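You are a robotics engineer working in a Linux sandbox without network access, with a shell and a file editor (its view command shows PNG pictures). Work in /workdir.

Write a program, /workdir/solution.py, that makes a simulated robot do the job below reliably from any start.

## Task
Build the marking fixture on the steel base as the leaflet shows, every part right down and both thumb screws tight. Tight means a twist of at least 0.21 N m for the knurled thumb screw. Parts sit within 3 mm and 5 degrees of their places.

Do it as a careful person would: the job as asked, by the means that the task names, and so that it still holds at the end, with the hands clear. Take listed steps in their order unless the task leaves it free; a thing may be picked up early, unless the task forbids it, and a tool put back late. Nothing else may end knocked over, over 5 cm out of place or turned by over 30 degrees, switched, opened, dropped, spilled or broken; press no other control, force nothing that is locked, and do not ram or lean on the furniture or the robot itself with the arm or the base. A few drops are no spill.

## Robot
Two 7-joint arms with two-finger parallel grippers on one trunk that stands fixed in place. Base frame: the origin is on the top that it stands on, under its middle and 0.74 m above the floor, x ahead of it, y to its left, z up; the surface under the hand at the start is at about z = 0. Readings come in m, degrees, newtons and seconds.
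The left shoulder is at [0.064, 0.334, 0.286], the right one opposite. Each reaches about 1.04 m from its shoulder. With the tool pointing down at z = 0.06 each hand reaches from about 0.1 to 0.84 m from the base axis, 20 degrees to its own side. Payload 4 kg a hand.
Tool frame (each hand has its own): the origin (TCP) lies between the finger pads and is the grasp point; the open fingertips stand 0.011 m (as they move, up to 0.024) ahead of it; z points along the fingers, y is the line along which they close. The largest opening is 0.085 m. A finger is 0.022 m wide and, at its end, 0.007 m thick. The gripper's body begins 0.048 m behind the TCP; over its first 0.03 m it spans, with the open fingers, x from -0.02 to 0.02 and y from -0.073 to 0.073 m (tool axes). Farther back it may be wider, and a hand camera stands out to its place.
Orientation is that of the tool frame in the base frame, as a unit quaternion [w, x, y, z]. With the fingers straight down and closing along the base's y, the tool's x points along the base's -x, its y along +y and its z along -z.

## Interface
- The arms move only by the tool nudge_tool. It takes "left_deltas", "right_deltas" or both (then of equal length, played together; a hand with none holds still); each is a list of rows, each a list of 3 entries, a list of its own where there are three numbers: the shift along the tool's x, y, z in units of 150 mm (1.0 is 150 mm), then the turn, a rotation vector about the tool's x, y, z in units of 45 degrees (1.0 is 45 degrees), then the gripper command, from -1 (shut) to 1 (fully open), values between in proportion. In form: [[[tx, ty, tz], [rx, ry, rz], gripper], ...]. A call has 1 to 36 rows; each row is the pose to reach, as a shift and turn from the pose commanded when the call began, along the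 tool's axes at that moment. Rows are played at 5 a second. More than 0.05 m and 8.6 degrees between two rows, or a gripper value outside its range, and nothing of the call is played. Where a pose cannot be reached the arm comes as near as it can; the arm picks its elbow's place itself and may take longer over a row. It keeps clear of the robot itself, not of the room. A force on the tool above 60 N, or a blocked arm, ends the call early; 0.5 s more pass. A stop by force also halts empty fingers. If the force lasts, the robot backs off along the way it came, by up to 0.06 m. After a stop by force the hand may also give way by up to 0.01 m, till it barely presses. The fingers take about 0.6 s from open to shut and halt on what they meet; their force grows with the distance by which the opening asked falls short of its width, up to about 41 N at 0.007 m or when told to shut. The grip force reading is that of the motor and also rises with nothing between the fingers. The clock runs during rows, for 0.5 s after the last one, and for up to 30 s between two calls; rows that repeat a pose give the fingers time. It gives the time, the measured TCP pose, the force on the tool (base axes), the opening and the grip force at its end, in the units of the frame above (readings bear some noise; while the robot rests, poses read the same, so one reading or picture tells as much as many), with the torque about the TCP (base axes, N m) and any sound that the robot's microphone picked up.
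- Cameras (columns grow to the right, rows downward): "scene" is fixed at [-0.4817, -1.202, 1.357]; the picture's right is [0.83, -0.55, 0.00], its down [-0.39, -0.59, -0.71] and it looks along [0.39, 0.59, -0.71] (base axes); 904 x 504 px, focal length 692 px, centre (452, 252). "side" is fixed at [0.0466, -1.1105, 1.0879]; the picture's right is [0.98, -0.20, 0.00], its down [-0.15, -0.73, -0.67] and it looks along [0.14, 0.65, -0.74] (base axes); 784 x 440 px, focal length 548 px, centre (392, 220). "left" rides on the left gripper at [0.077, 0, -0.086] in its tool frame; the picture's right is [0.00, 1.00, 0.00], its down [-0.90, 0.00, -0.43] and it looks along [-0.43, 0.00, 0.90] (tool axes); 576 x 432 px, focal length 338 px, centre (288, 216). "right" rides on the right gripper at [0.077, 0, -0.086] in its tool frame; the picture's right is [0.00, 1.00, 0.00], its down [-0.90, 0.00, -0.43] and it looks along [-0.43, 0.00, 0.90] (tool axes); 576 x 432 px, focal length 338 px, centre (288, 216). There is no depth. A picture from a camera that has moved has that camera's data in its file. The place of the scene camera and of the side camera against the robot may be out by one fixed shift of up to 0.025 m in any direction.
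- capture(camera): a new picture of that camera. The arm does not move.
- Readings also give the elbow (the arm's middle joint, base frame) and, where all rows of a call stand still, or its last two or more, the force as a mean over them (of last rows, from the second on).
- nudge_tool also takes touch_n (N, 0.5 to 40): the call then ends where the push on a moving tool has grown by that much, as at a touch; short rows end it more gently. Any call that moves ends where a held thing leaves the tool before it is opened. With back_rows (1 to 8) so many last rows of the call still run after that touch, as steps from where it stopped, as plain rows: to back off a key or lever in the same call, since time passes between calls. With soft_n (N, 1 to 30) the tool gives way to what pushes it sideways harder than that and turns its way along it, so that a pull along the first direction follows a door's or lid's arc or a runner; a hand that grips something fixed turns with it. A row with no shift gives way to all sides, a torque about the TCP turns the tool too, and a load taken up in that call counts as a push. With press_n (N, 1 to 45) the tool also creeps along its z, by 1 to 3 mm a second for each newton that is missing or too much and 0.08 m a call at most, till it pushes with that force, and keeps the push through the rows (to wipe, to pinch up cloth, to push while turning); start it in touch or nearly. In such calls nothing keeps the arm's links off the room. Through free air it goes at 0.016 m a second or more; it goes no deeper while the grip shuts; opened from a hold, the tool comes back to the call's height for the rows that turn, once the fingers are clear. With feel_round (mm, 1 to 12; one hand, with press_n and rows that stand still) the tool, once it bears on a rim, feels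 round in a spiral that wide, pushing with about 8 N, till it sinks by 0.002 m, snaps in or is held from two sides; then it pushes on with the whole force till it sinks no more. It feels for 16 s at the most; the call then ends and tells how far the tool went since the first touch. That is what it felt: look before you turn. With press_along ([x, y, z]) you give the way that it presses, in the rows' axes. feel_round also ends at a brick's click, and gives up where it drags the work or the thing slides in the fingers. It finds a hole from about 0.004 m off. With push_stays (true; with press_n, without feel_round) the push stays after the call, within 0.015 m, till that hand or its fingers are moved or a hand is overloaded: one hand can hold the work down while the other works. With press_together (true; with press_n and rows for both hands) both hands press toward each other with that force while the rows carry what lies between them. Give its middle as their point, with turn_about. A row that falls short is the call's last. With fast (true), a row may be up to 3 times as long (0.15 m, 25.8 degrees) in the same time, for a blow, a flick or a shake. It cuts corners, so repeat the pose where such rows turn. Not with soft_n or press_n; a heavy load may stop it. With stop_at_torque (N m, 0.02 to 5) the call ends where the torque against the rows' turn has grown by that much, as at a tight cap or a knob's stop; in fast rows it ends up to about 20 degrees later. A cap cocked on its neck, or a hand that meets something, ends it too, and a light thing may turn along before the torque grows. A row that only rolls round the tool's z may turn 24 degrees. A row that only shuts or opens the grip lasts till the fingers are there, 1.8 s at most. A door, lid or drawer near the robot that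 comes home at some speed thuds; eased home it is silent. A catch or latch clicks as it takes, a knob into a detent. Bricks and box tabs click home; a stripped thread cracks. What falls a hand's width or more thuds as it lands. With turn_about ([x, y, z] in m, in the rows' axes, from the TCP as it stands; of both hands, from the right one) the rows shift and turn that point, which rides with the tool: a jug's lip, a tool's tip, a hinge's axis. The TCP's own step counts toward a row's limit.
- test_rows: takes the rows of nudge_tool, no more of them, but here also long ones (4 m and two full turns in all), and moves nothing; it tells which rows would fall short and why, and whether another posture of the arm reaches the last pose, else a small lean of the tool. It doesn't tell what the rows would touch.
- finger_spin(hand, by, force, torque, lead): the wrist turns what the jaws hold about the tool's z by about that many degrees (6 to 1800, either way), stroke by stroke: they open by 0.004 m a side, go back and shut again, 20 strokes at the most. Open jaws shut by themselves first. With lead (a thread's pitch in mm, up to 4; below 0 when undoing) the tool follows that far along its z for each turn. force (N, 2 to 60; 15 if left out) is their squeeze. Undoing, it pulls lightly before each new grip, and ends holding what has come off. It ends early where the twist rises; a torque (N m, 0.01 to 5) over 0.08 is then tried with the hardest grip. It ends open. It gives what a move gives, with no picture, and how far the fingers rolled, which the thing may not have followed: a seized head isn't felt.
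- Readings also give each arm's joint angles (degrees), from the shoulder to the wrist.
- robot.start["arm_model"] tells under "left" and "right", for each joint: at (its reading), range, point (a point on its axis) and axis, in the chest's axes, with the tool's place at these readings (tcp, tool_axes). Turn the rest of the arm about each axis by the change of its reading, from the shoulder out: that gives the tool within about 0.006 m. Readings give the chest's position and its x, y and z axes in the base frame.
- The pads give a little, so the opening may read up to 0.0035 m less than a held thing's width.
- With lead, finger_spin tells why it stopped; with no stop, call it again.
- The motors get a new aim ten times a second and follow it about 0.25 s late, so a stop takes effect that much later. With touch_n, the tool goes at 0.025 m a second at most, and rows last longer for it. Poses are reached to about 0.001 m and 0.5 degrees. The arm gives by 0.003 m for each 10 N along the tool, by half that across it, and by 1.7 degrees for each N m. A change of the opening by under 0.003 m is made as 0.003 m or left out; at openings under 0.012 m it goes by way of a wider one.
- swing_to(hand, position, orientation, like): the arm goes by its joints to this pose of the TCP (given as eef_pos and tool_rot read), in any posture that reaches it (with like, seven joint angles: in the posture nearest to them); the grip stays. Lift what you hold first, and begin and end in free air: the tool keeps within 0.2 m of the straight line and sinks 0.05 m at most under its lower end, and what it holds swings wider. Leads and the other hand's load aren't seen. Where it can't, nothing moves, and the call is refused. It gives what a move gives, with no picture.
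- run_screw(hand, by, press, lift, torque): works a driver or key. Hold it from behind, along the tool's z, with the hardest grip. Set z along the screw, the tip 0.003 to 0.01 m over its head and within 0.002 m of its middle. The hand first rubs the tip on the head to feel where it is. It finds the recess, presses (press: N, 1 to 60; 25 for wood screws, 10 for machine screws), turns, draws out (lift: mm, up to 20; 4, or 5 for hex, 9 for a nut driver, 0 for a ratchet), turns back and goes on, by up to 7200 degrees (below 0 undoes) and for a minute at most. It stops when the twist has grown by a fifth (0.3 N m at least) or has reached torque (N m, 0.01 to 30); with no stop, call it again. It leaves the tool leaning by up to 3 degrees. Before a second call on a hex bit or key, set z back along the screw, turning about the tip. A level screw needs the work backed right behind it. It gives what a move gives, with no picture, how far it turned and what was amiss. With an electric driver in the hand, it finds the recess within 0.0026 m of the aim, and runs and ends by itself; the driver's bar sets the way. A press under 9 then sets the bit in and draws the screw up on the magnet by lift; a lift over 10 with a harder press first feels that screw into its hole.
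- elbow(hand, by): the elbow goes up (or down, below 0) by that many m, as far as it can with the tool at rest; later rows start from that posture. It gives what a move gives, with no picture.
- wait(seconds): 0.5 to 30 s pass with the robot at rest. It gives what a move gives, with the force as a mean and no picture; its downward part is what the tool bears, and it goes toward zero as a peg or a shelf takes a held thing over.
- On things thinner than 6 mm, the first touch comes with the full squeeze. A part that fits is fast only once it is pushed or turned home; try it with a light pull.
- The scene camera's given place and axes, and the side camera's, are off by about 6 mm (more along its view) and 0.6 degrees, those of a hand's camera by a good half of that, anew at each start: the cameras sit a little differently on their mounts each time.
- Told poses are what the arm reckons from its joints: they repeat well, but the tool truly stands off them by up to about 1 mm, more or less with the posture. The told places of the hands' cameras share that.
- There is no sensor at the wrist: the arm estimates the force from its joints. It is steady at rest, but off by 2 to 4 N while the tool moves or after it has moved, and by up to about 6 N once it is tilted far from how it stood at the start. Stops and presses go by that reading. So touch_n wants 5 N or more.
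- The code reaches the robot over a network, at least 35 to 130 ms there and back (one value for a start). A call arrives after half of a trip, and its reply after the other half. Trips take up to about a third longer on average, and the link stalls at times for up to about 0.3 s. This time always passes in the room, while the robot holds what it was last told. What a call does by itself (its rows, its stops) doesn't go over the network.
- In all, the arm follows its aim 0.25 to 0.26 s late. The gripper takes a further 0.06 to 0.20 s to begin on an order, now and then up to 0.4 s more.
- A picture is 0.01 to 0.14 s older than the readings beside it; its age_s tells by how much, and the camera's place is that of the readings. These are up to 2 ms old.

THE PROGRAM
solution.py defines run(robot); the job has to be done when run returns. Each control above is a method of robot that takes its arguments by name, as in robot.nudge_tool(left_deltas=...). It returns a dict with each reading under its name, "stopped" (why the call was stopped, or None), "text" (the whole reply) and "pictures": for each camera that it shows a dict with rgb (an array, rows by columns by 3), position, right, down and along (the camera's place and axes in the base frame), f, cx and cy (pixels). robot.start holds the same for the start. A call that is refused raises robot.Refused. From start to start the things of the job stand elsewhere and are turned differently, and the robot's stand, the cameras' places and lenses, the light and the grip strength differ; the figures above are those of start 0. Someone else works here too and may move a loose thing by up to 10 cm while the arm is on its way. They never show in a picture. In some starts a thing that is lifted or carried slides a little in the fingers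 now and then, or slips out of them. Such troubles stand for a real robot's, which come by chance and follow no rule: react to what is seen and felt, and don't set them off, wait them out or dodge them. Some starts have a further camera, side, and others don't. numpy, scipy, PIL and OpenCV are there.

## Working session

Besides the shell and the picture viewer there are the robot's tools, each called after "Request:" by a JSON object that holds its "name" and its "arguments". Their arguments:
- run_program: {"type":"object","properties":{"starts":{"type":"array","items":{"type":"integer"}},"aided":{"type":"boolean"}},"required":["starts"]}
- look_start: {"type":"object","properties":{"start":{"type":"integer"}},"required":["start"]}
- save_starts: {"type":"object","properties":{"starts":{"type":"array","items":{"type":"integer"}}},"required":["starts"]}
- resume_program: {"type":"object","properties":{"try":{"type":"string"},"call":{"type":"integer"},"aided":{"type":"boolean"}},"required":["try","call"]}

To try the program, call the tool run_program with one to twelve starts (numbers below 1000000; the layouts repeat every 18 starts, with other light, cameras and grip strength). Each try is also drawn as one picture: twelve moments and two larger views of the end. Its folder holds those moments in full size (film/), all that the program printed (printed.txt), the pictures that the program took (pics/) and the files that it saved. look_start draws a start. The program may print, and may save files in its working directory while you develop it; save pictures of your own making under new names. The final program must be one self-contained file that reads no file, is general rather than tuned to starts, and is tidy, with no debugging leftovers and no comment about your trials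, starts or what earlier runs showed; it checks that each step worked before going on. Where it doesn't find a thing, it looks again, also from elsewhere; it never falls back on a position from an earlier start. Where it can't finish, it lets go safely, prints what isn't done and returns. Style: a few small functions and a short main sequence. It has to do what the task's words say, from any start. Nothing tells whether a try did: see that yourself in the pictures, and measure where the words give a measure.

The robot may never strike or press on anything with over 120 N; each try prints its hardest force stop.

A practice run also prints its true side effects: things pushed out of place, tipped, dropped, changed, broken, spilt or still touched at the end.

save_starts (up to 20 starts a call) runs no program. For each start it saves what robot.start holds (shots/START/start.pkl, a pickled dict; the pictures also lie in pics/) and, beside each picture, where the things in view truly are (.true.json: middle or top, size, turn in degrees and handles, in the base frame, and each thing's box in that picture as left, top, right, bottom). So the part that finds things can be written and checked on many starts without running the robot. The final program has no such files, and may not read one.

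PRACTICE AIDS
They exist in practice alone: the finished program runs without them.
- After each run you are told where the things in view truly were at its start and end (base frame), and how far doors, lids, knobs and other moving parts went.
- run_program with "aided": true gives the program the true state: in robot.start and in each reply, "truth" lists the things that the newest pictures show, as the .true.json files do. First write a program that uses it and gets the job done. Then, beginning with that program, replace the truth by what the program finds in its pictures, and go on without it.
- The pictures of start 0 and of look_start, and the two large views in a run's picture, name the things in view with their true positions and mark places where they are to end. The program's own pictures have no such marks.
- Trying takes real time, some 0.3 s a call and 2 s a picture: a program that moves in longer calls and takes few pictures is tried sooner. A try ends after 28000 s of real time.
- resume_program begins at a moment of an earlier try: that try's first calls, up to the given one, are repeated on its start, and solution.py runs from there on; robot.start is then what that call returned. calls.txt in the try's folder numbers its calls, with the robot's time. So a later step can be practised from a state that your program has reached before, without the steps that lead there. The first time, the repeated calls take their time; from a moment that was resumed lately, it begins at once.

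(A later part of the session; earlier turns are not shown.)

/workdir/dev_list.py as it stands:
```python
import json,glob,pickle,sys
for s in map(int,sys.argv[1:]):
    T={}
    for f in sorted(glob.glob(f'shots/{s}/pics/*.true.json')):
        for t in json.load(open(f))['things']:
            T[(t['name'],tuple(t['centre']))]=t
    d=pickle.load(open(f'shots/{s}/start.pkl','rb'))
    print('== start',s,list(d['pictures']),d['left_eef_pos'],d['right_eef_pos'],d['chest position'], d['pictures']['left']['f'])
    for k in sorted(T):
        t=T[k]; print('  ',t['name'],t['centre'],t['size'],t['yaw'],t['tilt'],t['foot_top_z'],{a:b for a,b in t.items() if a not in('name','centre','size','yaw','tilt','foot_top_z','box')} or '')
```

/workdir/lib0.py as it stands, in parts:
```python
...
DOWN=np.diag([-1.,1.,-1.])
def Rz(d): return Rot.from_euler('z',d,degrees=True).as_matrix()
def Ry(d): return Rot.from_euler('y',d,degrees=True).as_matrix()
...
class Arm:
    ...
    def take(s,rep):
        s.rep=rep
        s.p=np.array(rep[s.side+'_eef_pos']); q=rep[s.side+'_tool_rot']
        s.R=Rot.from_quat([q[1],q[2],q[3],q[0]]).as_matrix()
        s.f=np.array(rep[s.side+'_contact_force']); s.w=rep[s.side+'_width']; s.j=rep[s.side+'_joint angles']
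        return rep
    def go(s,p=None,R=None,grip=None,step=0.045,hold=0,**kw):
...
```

View /workdir/v/leaf.png

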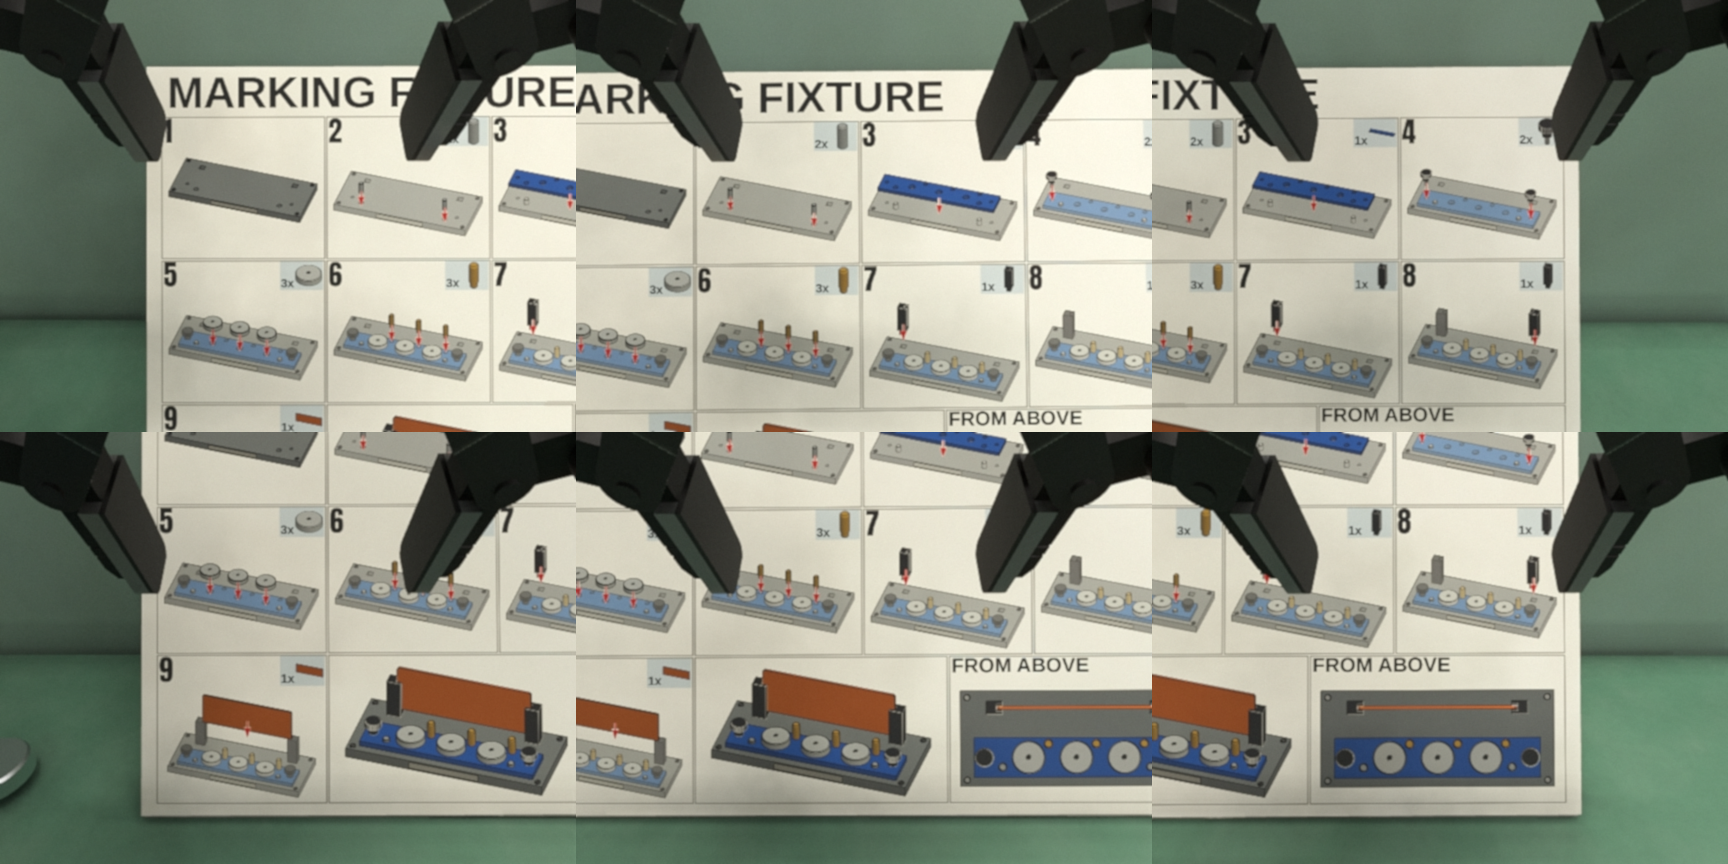

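View /workdir/v/parts.png

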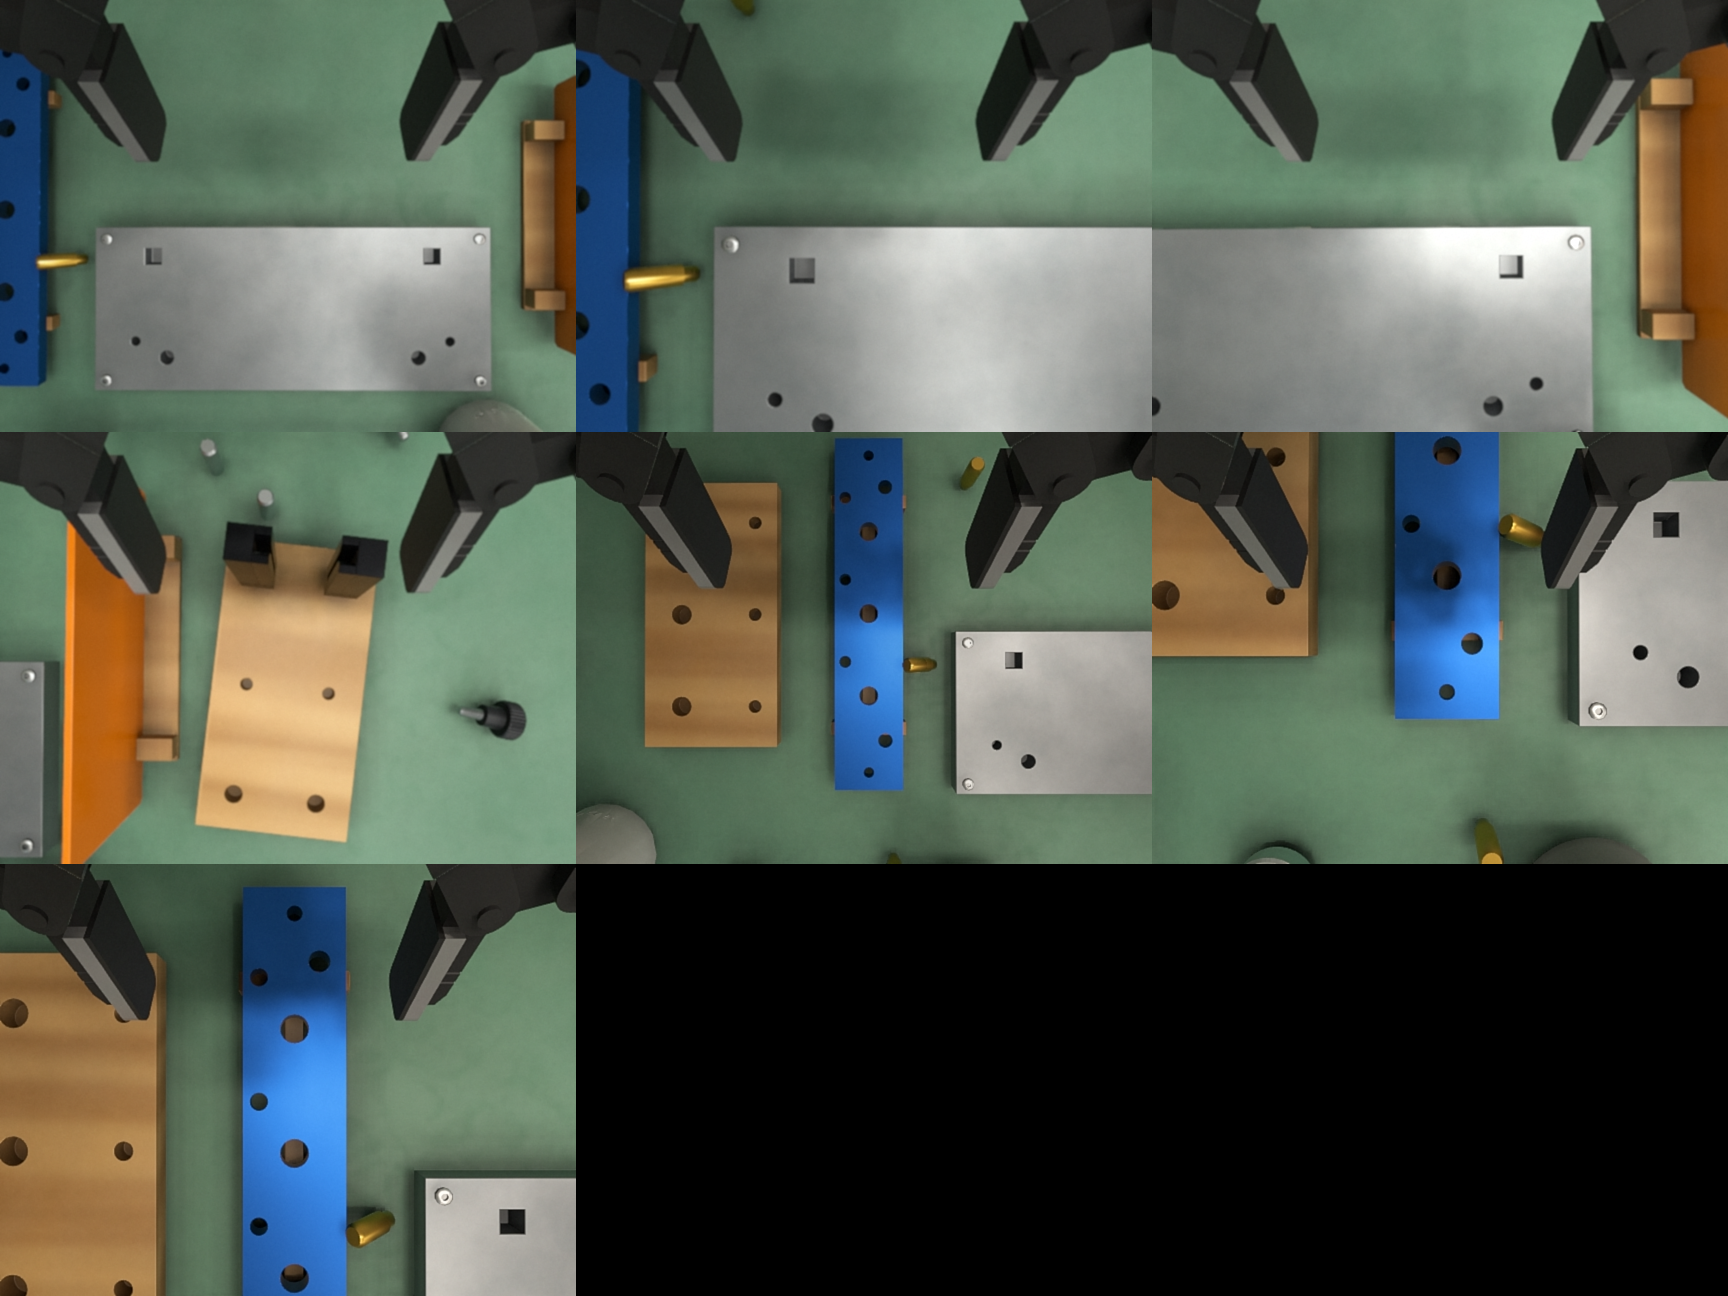

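View /workdir/v/scenes1.png

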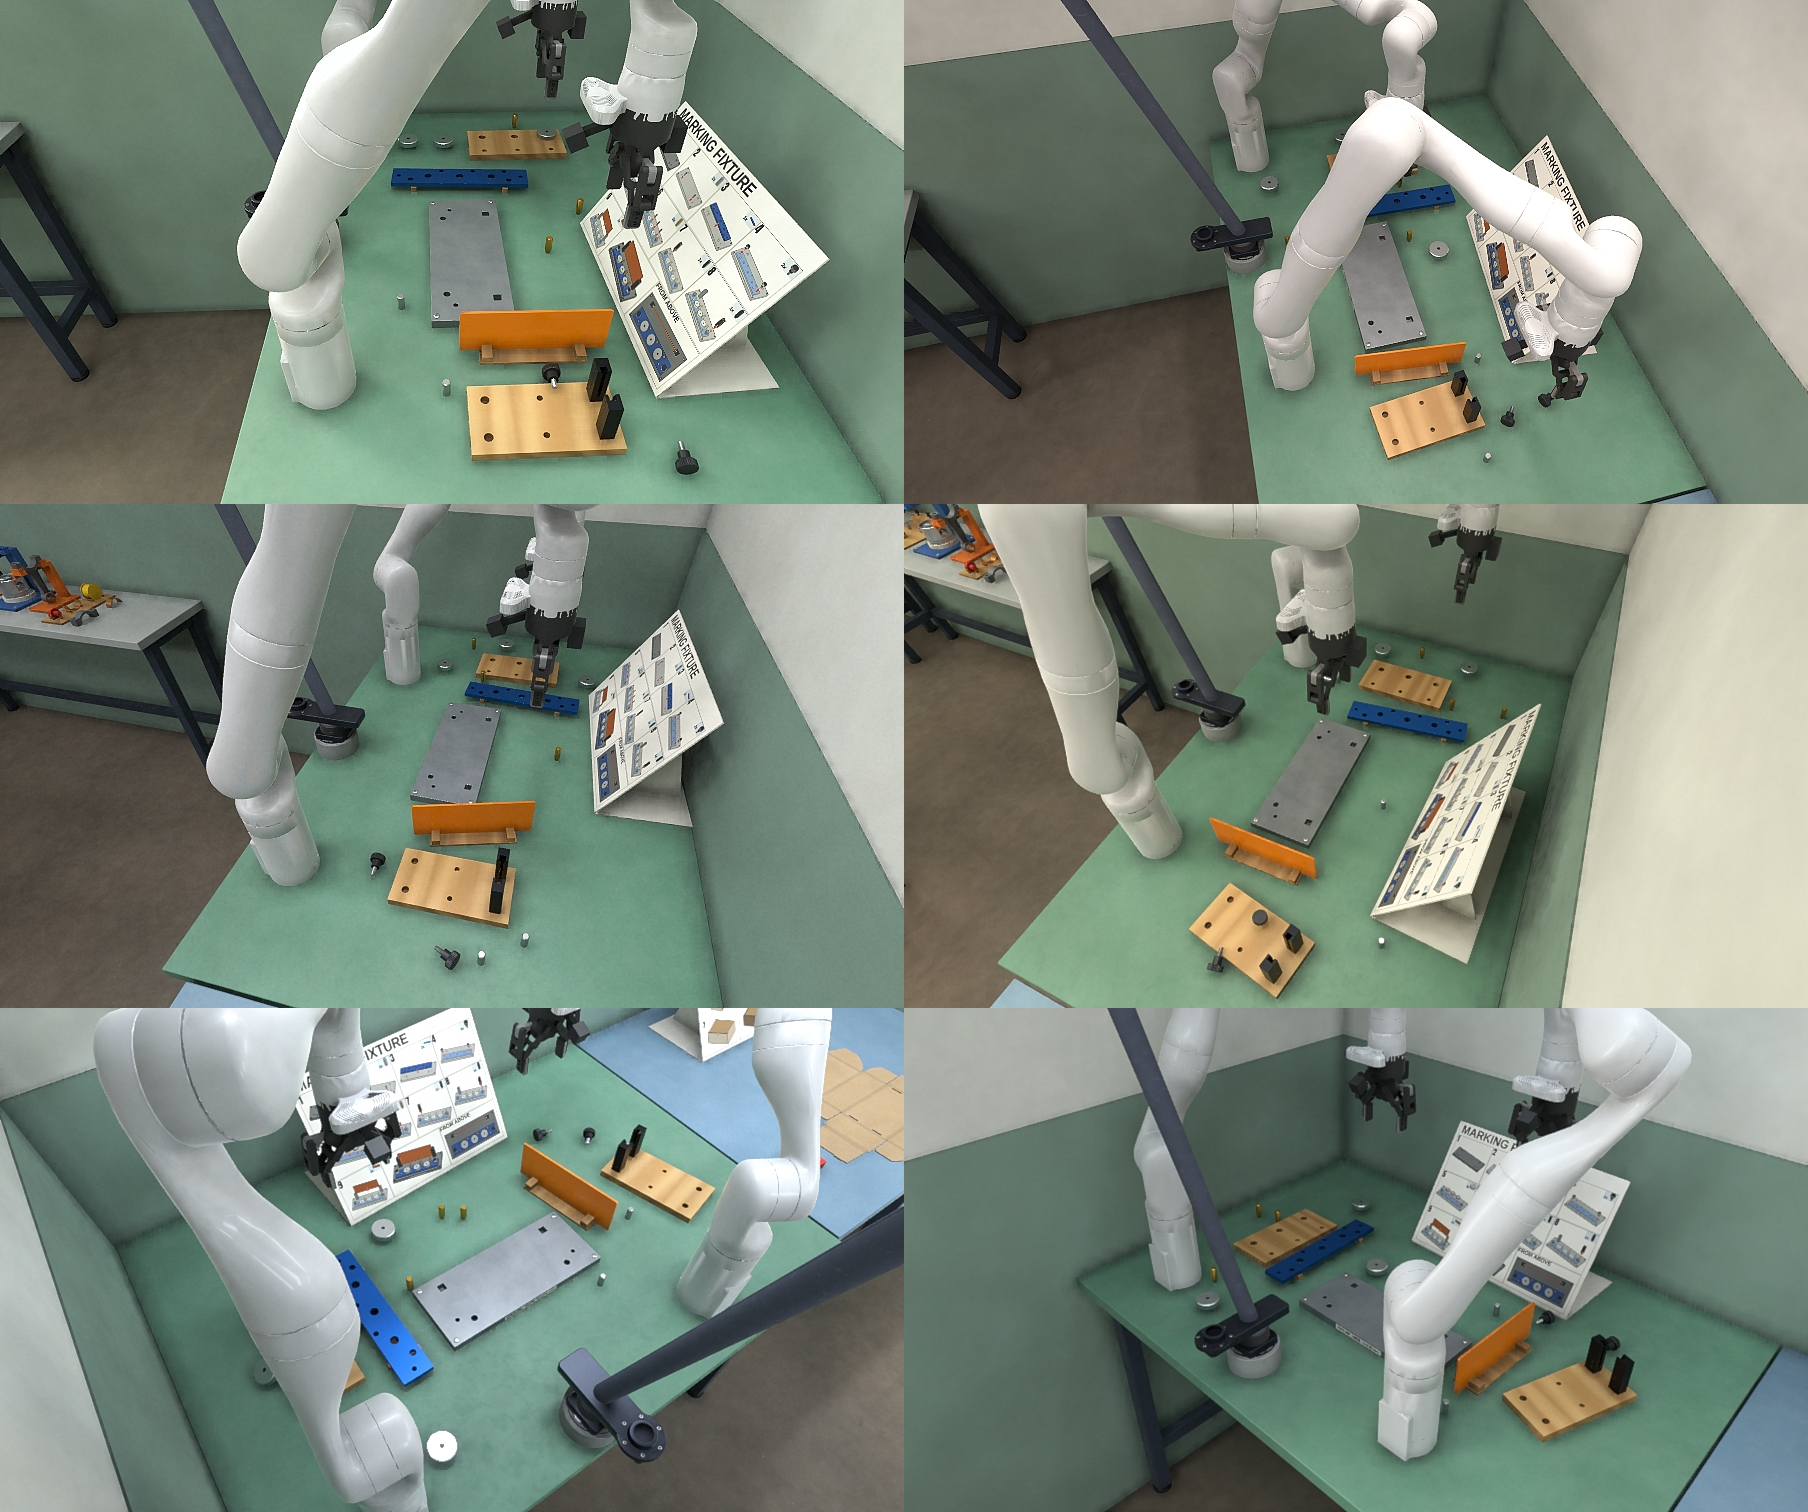

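View /workdir/v/scenes2.png

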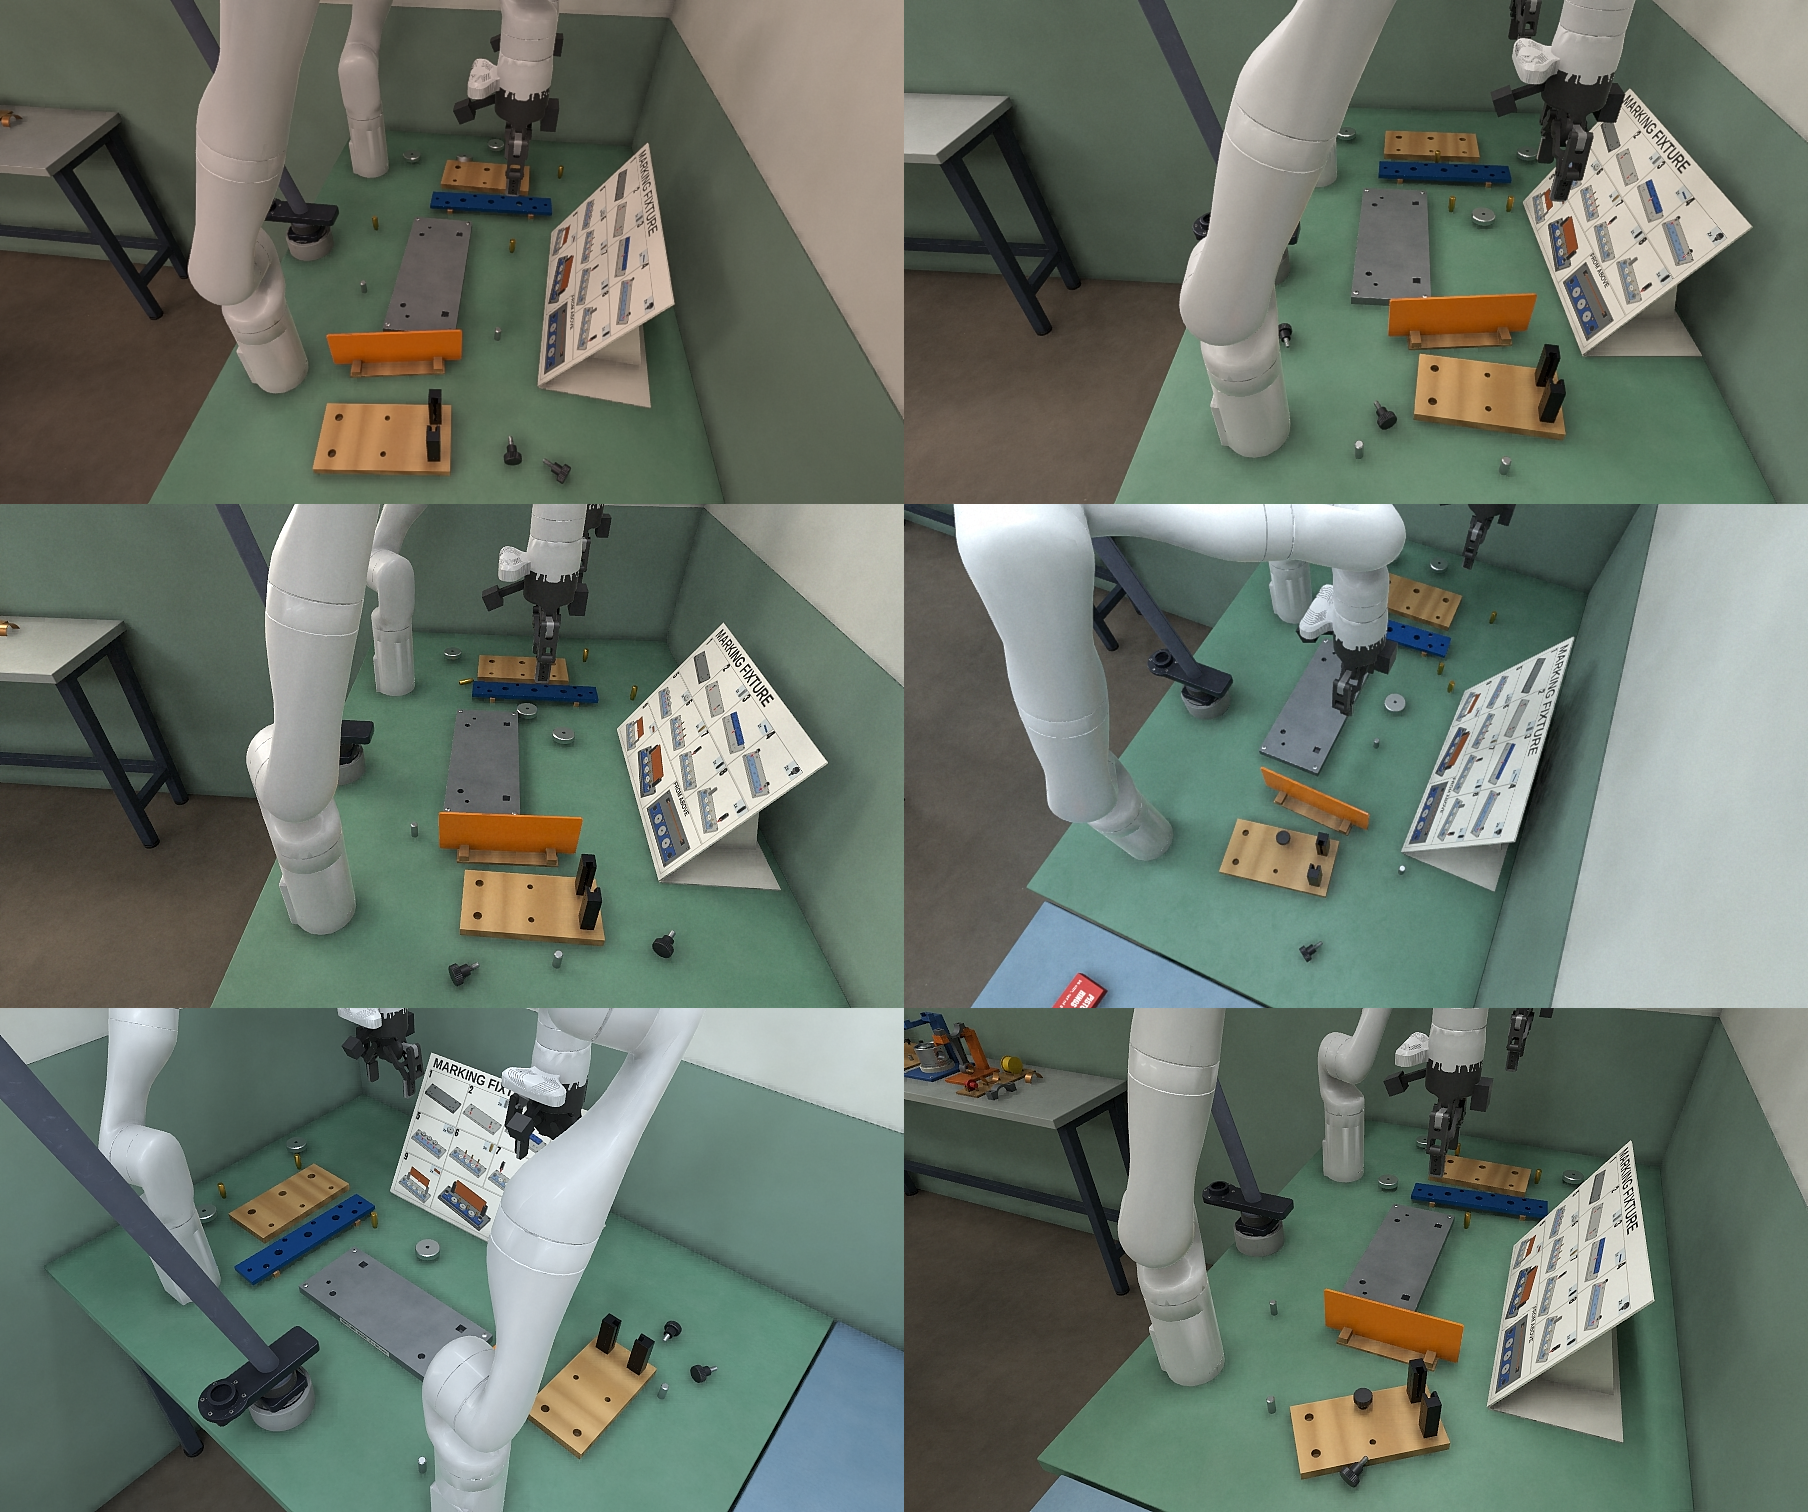

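Request:
{"name": "save_starts", "arguments": {"starts": [18,19,36,1008,5003,77777]}}

```text
shots/18: start.pkl, pics/000_scene.true.json, pics/000_right.true.json, pics/000_left.true.json, pics/000_side.true.json
shots/19: start.pkl, pics/000_scene.true.json, pics/000_right.true.json, pics/000_left.true.json, pics/000_side.true.json
shots/36: start.pkl, pics/000_scene.true.json, pics/000_right.true.json, pics/000_left.true.json, pics/000_side.true.json
shots/1008: start.pkl, pics/000_scene.true.json, pics/000_right.true.json, pics/000_left.true.json, pics/000_side.true.json
shots/5003: start.pkl, pics/000_scene.true.json, pics/000_right.true.json, pics/000_left.true.json, pics/000_side.true.json
shots/77777: start.pkl, pics/000_scene.true.json, pics/000_right.true.json, pics/000_left.true.json, pics/000_side.true.json
```

```bash
cd /workdir; python3 dev_list.py 18 1008 5003 | cut -c1-120 | grep -v rest; 
cat > body.py <<'E'
import pickle
CAM=np.array([0.077,0,-0.086]); AL=np.array([-0.43,0,0.9]); AL/=np.linalg.norm(AL)
def run(robot):
    L,Rr=Arm(robot,'left'),Arm(robot,'right')
    out=[]
    def shot(A,tag):
        A.take(robot.wait(seconds=0.5))
        rep=A.take(robot.capture(camera=A.side)); out.append((tag,A.side,A.p,A.R,A.j,rep['pictures'][A.side]))
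    def view(A,c,yaw,tilt,dist,tag,off=0):
        R=Rz(yaw)@Ry(-tilt)@DOWN
        al=R@Ry(-off)@AL
        p=np.array(c)-al*dist-R@CAM
        A.go([A.p[0],A.p[1],max(A.p[2],0.16)]); A.go([p[0],p[1],max(p[2],0.16)],R)
        rep=A.go(p,R); print(tag,p.round(3),A.p,rep['stopped'],A.j); shot(A,tag)
    L.go([0.35,0.3,0.3],DOWN)
    for yaw,tilt,d,c in ((0,-25,0.25,(0.23,-0.15)),(0,0,0.25,(0.23,-0.15)),(0,-25,0.19,(0.22,-0.05)),(0,-25,0.19,(0.22,-0.25)),(0,20,0.2,(0.25,-0.05)),(40,0,0.2,(0.25,-0.05)),(-40,0,0.2,(0.25,-0.05))):
        view(Rr,[c[0],c[1],0.016],yaw,tilt,d,'base')
    view(Rr,[0.445,-0.578,0.014],0,-25,0.16,'screw')
    view(Rr,[0.445,-0.578,0.014],-64,-25,0.16,'screw')
    view(Rr,[0.32,-0.51,0.089],0,-25,0.15,'post')
    view(Rr,[0.32,-0.51,0.089],60,10,0.16,'post')
    view(Rr,[0.411,-0.445,0.015],30,30,0.17,'dowel')
    Rr.go([0.35,-0.4,0.3],DOWN)
    view(L,[0.396,0.002,0.019],-30,35,0.16,'brass')
    view(L,[0.525,0.17,0.011],0,42,0.17,'spigot')
    view(L,[0.525,0.17,0.011],0,-25,0.16,'spigot')
    view(L,[0.277,0.09,0.022],0,-25,0.3,'plate')
    view(L,[0.277,0.09,0.022],-60,-25,0.22,'plate')
    view(L,[0.277,0.09,0.022],-90,10,0.22,'plate')
    pickle.dump(out,open('shots.pkl','wb'))
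E
cat lib0.py body.py > solution.py
```

```text
== start 18 ['scene', 'right', 'left', 'side'] [0.5423, 0.0281, 0.3337] [0.5111, -0.4486, 0.2483] [0.0001, 0.0001, 0.285
   blue nest plate [0.277, 0.09, 0.017] [0.3, 0.058, 0.01] 0.0 0 [0.012, 0.022] 
   brass stop pin [0.057, 0.067, 0.019] [0.013, 0.013, 0.038] 24.0 0 [0.0, 0.038] 
   brass stop pin [0.233, 0.045, 0.016] [0.013, 0.013, 0.038] 46.0 47 [-0.004, 0.035] 
   brass stop pin [0.396, 0.002, 0.019] [0.013, 0.013, 0.038] -173.0 0 [0.0, 0.038] 
   dowel pin [0.377, -0.485, 0.015] [0.012, 0.012, 0.03] 65.0 0 [0.0, 0.03] 
   dowel pin [0.411, -0.445, 0.015] [0.012, 0.012, 0.03] 156.0 0 [0.0, 0.03] 
   fixture leaflet [0.598, -0.145, 0.133] [0.42, 0.193, 0.265] -90.0 0 [0.0, 0.265] 
   grooved post [0.319, -0.54, 0.046] [0.024, 0.02, 0.085] 83.0 0 [0.004, 0.089] 
   grooved post [0.326, -0.48, 0.046] [0.024, 0.02, 0.085] -97.0 0 [0.004, 0.089] 
   knurled thumb screw [0.223, -0.646, 0.014] [0.028, 0.028, 0.04] 79.0 90 [0.0, 0.028] 
   knurled thumb screw [0.445, -0.578, 0.014] [0.028, 0.028, 0.04] -154.0 90 [0.0, 0.028] 
   orange beam shield [0.272, -0.391, 0.049] [0.004, 0.232, 0.085] -90.0 0 [0.006, 0.091] 
   round spigot [0.025, 0.191, 0.011] [0.048, 0.048, 0.022] 48.0 0 [0.0, 0.022] 
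   round spigot [0.226, 0.387, 0.011] [0.048, 0.048, 0.022] 27.0 0 [0.0, 0.022] 
   round spigot [0.525, 0.17, 0.011] [0.048, 0.048, 0.022] 135.0 0 [0.0, 0.022] 
== start 1008 ['scene', 'right', 'left', 'side'] [0.3759, 0.0169, 0.2641] [0.5462, -0.4716, 0.2677] [-0.0001, -0.0002, 0
   blue nest plate [0.277, 0.09, 0.017] [0.3, 0.058, 0.01] 0.0 0 [0.012, 0.022] 
   brass stop pin [0.057, 0.067, 0.019] [0.013, 0.013, 0.038] 24.0 0 [0.0, 0.038] 
   brass stop pin [0.233, 0.045, 0.016] [0.013, 0.013, 0.038] 46.0 47 [-0.004, 0.035] 
   brass stop pin [0.396, 0.002, 0.019] [0.013, 0.013, 0.038] -173.0 0 [0.0, 0.038] 
   dowel pin [0.377, -0.485, 0.015] [0.012, 0.012, 0.03] 65.0 0 [0.0, 0.03] 
   dowel pin [0.411, -0.445, 0.015] [0.012, 0.012, 0.03] 156.0 0 [0.0, 0.03] 
   fixture leaflet [0.598, -0.145, 0.133] [0.42, 0.193, 0.265] -90.0 0 [0.0, 0.265] 
   grooved post [0.319, -0.54, 0.046] [0.024, 0.02, 0.085] 83.0 0 [0.004, 0.089] 
   grooved post [0.326, -0.48, 0.046] [0.024, 0.02, 0.085] -97.0 0 [0.004, 0.089] 
   knurled thumb screw [0.223, -0.646, 0.014] [0.028, 0.028, 0.04] 79.0 90 [0.0, 0.028] 
   knurled thumb screw [0.445, -0.578, 0.014] [0.028, 0.028, 0.04] -154.0 90 [0.0, 0.028] 
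   orange beam shield [0.272, -0.391, 0.049] [0.004, 0.232, 0.085] -90.0 0 [0.006, 0.091] 
   round spigot [0.025, 0.191, 0.011] [0.048, 0.048, 0.022] 48.0 0 [0.0, 0.022] 
   round spigot [0.226, 0.387, 0.011] [0.048, 0.048, 0.022] 27.0 0 [0.0, 0.022] 
   round spigot [0.525, 0.17, 0.011] [0.048, 0.048, 0.022] 135.0 0 [0.0, 0.022] 
== start 5003 ['scene', 'right', 'left', 'side'] [0.3558, 0.2912, 0.3398] [0.4524, -0.0844, 0.315] [0.0001, -0.0001, 0.2
   blue nest plate [0.398, 0.297, 0.017] [0.3, 0.058, 0.01] 5.0 0 [0.012, 0.022] 
   brass stop pin [0.3, 0.514, 0.019] [0.013, 0.013, 0.038] 12.0 0 [0.0, 0.038] 
   brass stop pin [0.391, 0.203, 0.019] [0.013, 0.013, 0.038] 75.0 0 [0.0, 0.038] 
   brass stop pin [0.511, 0.448, 0.019] [0.013, 0.013, 0.038] -126.0 0 [0.0, 0.038] 
   dowel pin [0.125, -0.181, 0.015] [0.012, 0.012, 0.03] 51.0 0 [0.0, 0.03] 
   dowel pin [0.218, -0.369, 0.015] [0.012, 0.012, 0.03] 79.0 0 [0.0, 0.03] 
   fixture leaflet [0.603, -0.037, 0.133] [0.42, 0.193, 0.265] -87.0 0 [0.0, 0.265] 
   grooved post [0.413, -0.281, 0.046] [0.024, 0.02, 0.085] -57.0 0 [0.004, 0.089] 
   grooved post [0.446, -0.331, 0.046] [0.024, 0.02, 0.085] 123.0 0 [0.004, 0.089] 
   knurled thumb screw [0.346, -0.325, 0.024] [0.028, 0.028, 0.04] -57.0 0 [0.004, 0.045] 
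   knurled thumb screw [0.373, -0.421, 0.017] [0.028, 0.028, 0.04] -43.0 99 [-0.004, 0.038] 
   orange beam shield [0.341, -0.182, 0.049] [0.004, 0.232, 0.085] -90.0 0 [0.006, 0.091] 
   round spigot [0.18, 0.305, 0.011] [0.048, 0.048, 0.022] 38.0 0 [0.0, 0.022] 
   round spigot [0.207, 0.538, 0.011] [0.048, 0.048, 0.022] 134.0 0 [0.0, 0.022] 
   round spigot [0.59, 0.485, 0.011] [0.048, 0.048, 0.022] 157.0 0 [0.0, 0.022] 
```

Request:
{"name": "run_program", "arguments": {"starts": [0]}}

```text
start 0: the program crashed; ended at 8 s after 6 calls; force stops 0; side effects: none; picture: runs/005_start0/film.png
truly, at the start (base frame, m): blue nest plate middle [0.277, 0.09, 0.017], turned 0.0 degrees; dowel pin middle [0.377, -0.485, 0.015], turned 65.0 degrees; grooved post middle [0.326, -0.48, 0.046], turned -97.0 degrees; dowel pin middle [0.411, -0.445, 0.015], turned 156.0 degrees; grooved post middle [0.319, -0.54, 0.046], turned 83.0 degrees; round spigot middle [0.525, 0.17, 0.011], turned 135.0 degrees; brass stop pin middle [0.233, 0.045, 0.016], turned 46.0 degrees; round spigot middle [0.025, 0.191, 0.011], turned 48.0 degrees; brass stop pin middle [0.396, 0.002, 0.019], turned -173.0 degrees; round spigot middle [0.226, 0.387, 0.011], turned 27.0 degrees; orange beam shield middle [0.272, -0.391, 0.049], turned -90.0 degrees; knurled thumb screw middle [0.445, -0.578, 0.014], turned -154.0 degrees; knurled thumb screw middle [0.223, -0.646, 0.014], turned 79.0 degrees; plate rest middle [0.277, 0.09, 0.006], turned -90.0 degrees; fixture leaflet middle [0.598, -0.145, 0.133], turned -90.0 degrees; shield rest middle [0.272, -0.391, 0.01], turned -90.0 degrees
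truly, at the end (base frame, m): blue nest plate middle [0.277, 0.09, 0.017], turned 0.0 degrees; dowel pin middle [0.377, -0.485, 0.015], turned 65.0 degrees; grooved post middle [0.326, -0.48, 0.046], turned -97.0 degrees; dowel pin middle [0.411, -0.445, 0.015], turned 156.0 degrees; grooved post middle [0.319, -0.54, 0.046], turned 83.0 degrees; round spigot middle [0.525, 0.17, 0.011], turned 135.0 degrees; brass stop pin middle [0.233, 0.045, 0.016], turned 46.0 degrees; round spigot middle [0.025, 0.191, 0.011], turned 48.0 degrees; brass stop pin middle [0.396, 0.002, 0.019], turned -173.0 degrees; round spigot middle [0.226, 0.387, 0.011], turned 27.0 degrees; orange beam shield middle [0.272, -0.391, 0.049], turned -90.0 degrees; knurled thumb screw middle [0.445, -0.578, 0.014], turned -154.0 degrees; knurled thumb screw middle [0.223, -0.646, 0.014], turned 79.0 degrees; shield rest middle [0.272, -0.391, 0.01], turned -90.0 degrees; plate rest middle [0.277, 0.09, 0.006], turned -90.0 degrees; spigot block middle [0.277, 0.227, 0.008], turned -90.0 degrees
base [ 0.261 -0.15   0.156] [ 0.2623 -0.1507  0.156 ] None [67.7, 32.1, 56.2, 115.9, -31.3, 75.3, -173.6]
Traceback (most recent call last):
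  File "solution.py", line 44, in run
    view(Rr,[c[0],c[1],0.016],yaw,tilt,d,'base')
    ~~~~^^^^^^^^^^^^^^^^^^^^^^^^^^^^^^^^^^^^^^^^
  File "solution.py", line 41, in view
    rep=A.go(p,R); print(tag,p.round(3),A.p,rep['stopped'],A.j); shot(A,tag)
                                                                 ~~~~^^^^^^^
  File "solution.py", line 35, in shot
    rep=A.take(robot.capture(camera=A.side)); out.append((tag,A.side,A.p,A.R,A.j,rep['pictures'][A.side]))
  File "solution.py", line 13, in take
    s.p=np.array(rep[s.side+'_eef_pos']); q=rep[s.side+'_tool_rot']
                 ~~~^^^^^^^^^^^^^^^^^^^
KeyError: 'right_eef_pos'
```

```bash
cd /workdir; sed -i 's/rep=A.take(robot.capture(camera=A.side));/rep=robot.capture(camera=A.side); len(out) or print(rep.keys(),rep["text"]);/' body.py; cat lib0.py body.py > solution.py
```

```text
(no output)
```

Request:
{"name": "run_program", "arguments": {"starts": [0], "aided": true}}

```text
start 0: the program ran to its end; ended at 101 s after 92 calls; force stops 1, the hardest at 60 N; side effects: none; picture: runs/006_start0/film.png
truly, at the start (base frame, m): blue nest plate middle [0.277, 0.09, 0.017], turned 0.0 degrees; dowel pin middle [0.377, -0.485, 0.015], turned 65.0 degrees; grooved post middle [0.326, -0.48, 0.046], turned -97.0 degrees; dowel pin middle [0.411, -0.445, 0.015], turned 156.0 degrees; grooved post middle [0.319, -0.54, 0.046], turned 83.0 degrees; round spigot middle [0.525, 0.17, 0.011], turned 135.0 degrees; brass stop pin middle [0.233, 0.045, 0.016], turned 46.0 degrees; round spigot middle [0.025, 0.191, 0.011], turned 48.0 degrees; brass stop pin middle [0.396, 0.002, 0.019], turned -173.0 degrees; round spigot middle [0.226, 0.387, 0.011], turned 27.0 degrees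; orange beam shield middle [0.272, -0.391, 0.049], turned -90.0 degrees; knurled thumb screw middle [0.445, -0.578, 0.014], turned -154.0 degrees; knurled thumb screw middle [0.223, -0.646, 0.014], turned 79.0 degrees; plate rest middle [0.277, 0.09, 0.006], turned -90.0 degrees; fixture leaflet middle [0.598, -0.145, 0.133], turned -90.0 degrees; shield rest middle [0.272, -0.391, 0.01], turned -90.0 degrees
truly, at the end (base frame, m): blue nest plate middle [0.277, 0.09, 0.017], turned 0.0 degrees; dowel pin middle [0.377, -0.485, 0.015], turned 65.0 degrees; grooved post middle [0.326, -0.48, 0.046], turned -97.0 degrees; dowel pin middle [0.411, -0.445, 0.015], turned 156.0 degrees; grooved post middle [0.319, -0.54, 0.046], turned 83.0 degrees; round spigot middle [0.525, 0.17, 0.011], turned 135.0 degrees; brass stop pin middle [0.233, 0.045, 0.016], turned 46.0 degrees; round spigot middle [0.025, 0.191, 0.011], turned 48.0 degrees; brass stop pin middle [0.396, 0.002, 0.019], turned -173.0 degrees; round spigot middle [0.226, 0.387, 0.011], turned 27.0 degrees; brass stop pin middle [0.057, 0.067, 0.019], turned 24.0 degrees; orange beam shield middle [0.272, -0.391, 0.049], turned -90.0 degrees; knurled thumb screw middle [0.445, -0.578, 0.014], turned -154.0 degrees; knurled thumb screw middle [0.223, -0.646, 0.014], turned 79.0 degrees; plate rest middle [0.277, 0.09, 0.006], turned -90.0 degrees; spigot block middle [0.277, 0.227, 0.008], turned -90.0 degrees
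base [ 0.261 -0.15   0.156] [ 0.2605 -0.1506  0.1561] None [67.6, 31.8, 56.4, 116.4, -31.7, 75.1, -173.5]
dict_keys(['stopped', 'text', 'taken', 'truth', 'pictures']) taken
base [ 0.199 -0.15   0.156] [ 0.1998 -0.1499  0.1558] None [124.4, 34.5, 105.4, 137.8, -39.0, 59.5, -173.7]
base [ 0.252 -0.05   0.096] [ 0.2512 -0.0504  0.0945] None [83.8, 57.0, 73.7, 110.7, -55.6, 89.9, -165.6]
base [ 0.252 -0.25   0.096] [ 0.2518 -0.2505  0.0952] None [62.2, 49.6, 75.3, 128.0, -41.5, 73.5, -137.3]
base [ 0.209 -0.05   0.102] [ 0.2209 -0.103   0.159 ] None [127.9, 44.8, 106.2, 133.9, -46.9, 61.6, -175.0]
base [ 0.243 -0.056  0.11 ] [ 0.2432 -0.0561  0.1105] None [108.6, 42.9, 79.9, 125.9, -51.7, 58.1, -138.9]
base [ 0.243 -0.044  0.11 ] [ 0.243  -0.0503  0.1602] None [114.2, 43.9, 92.1, 121.1, -47.5, 69.3, -175.1]
screw [ 0.477 -0.578  0.064] [ 0.4774 -0.5785  0.063 ] None [1.7, 67.1, 60.8, 71.5, -36.5, 86.4, -125.4]
screw [ 0.459 -0.607  0.064] [ 0.4588 -0.606   0.065 ] None [-13.4, 69.4, 65.9, 71.2, -56.6, 100.3, -167.7]
post [ 0.352 -0.51   0.129] [ 0.3522 -0.5101  0.1284] None [15.9, 50.6, 67.0, 102.3, -27.9, 75.4, -119.4]
post [ 0.319 -0.512  0.148] [ 0.3188 -0.5117  0.1476] None [-6.4, 20.5, 49.0, 123.9, -32.0, 51.2, -43.8]
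dowel [ 0.385 -0.46   0.075] [ 0.3846 -0.4598  0.0766] None [-31.1, 30.8, 21.7, 137.4, -81.5, 40.8, -24.0]
brass [0.373 0.015 0.071] [0.3721 0.0157 0.0713] None [88.6, 41.3, 47.3, 139.8, 29.6, -27.5, 121.2]
spigot [0.483 0.17  0.064] [0.4814 0.17   0.0634] None [76.4, 55.2, 58.7, 142.0, 25.3, -37.1, 107.5]
spigot [0.557 0.17  0.061] [0.5538 0.1707 0.1627] stopped in row 2 (left hand): the arm was blocked (forearm on something outside); the commanded pose is now the measured one [5.1, 51.6, -22.3, 59.4, 9.7, 89.6, 156.4]
plate [0.308 0.09  0.212] [0.3066 0.0906 0.2114] None [11.9, 29.7, -30.1, 96.2, -2.0, 77.1, 139.6]
plate [0.293 0.063 0.132] [0.2933 0.0625 0.1313] None [28.7, 43.1, -37.8, 94.4, 23.6, 77.7, 164.9]
plate [0.277 0.127 0.13 ] [0.2751 0.1077 0.1513] stopped in row 2 (left hand): the arm was blocked (upper arm on something outside); the commanded pose is now the measured one [-13.0, 37.3, -81.0, 125.2, 45.0, 53.5, 173.8]
```

View /workdir/runs/006_start0/film.png

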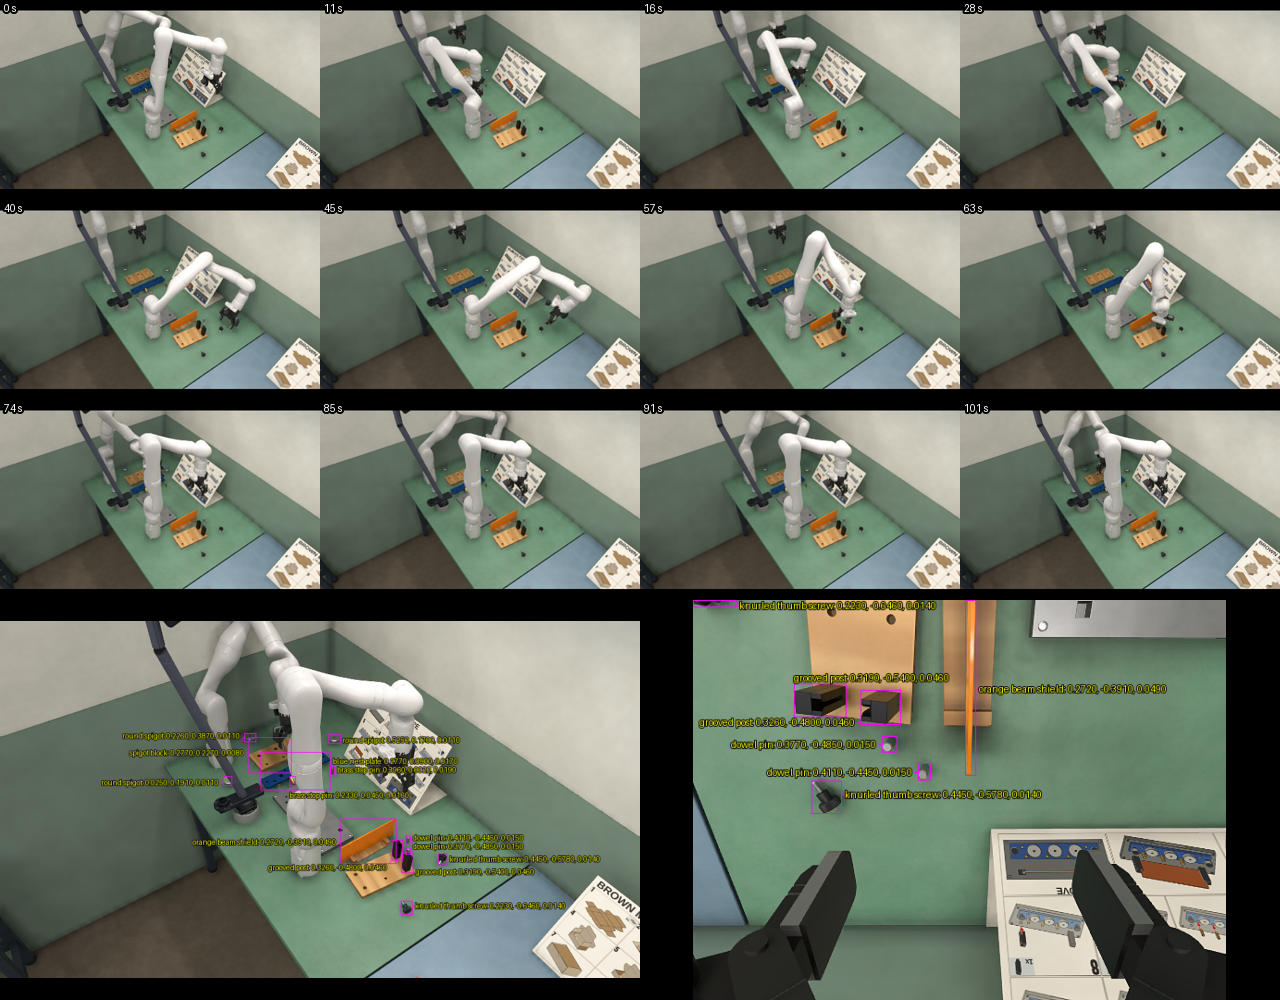

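```bash
cd /workdir; ls runs/006_start0 runs/006_start0/film; cat > sheet.py <<'E'
import numpy as np, cv2
from PIL import Image
def sheet(ims,name,cols=3,scale=1):
    ims=[cv2.resize(np.ascontiguousarray(i),None,fx=scale,fy=scale,interpolation=cv2.INTER_CUBIC if scale>1 else cv2.INTER_AREA) if scale!=1 else i for i in ims]
    h=max(i.shape[0] for i in ims); w=max(i.shape[1] for i in ims)
    rows=-(-len(ims)//cols); out=np.zeros((rows*h,cols*w,3),np.uint8)
    for k,i in enumerate(ims):
        if i.ndim==2: i=np.dstack([i]*3)
        out[k//cols*h:k//cols*h+i.shape[0],k%cols*w:k%cols*w+i.shape[1]]=i
    Image.fromarray(out).save('/workdir/v/'+name+'.png')
E
python3 -c "
import pickle,glob
from sheet import *
o=pickle.load(open(glob.glob('runs/006_start0/**/shots.pkl',recursive=True)[0],'rb'))
sheet([x[5]['rgb'][::-1,::-1][130:400,140:440] for x in o[7:15]],'a',4,1.6)
"
```

```text
runs/006_start0:
calls.txt
film
film.png
pics
printed.txt
shots.pkl
solution.py

runs/006_start0/film:
00_0s.png
01_11s.png
02_16s.png
03_28s.png
04_40s.png
05_45s.png
06_57s.png
07_63s.png
08_74s.png
09_85s.png
10_91s.png
11_101s.png
```

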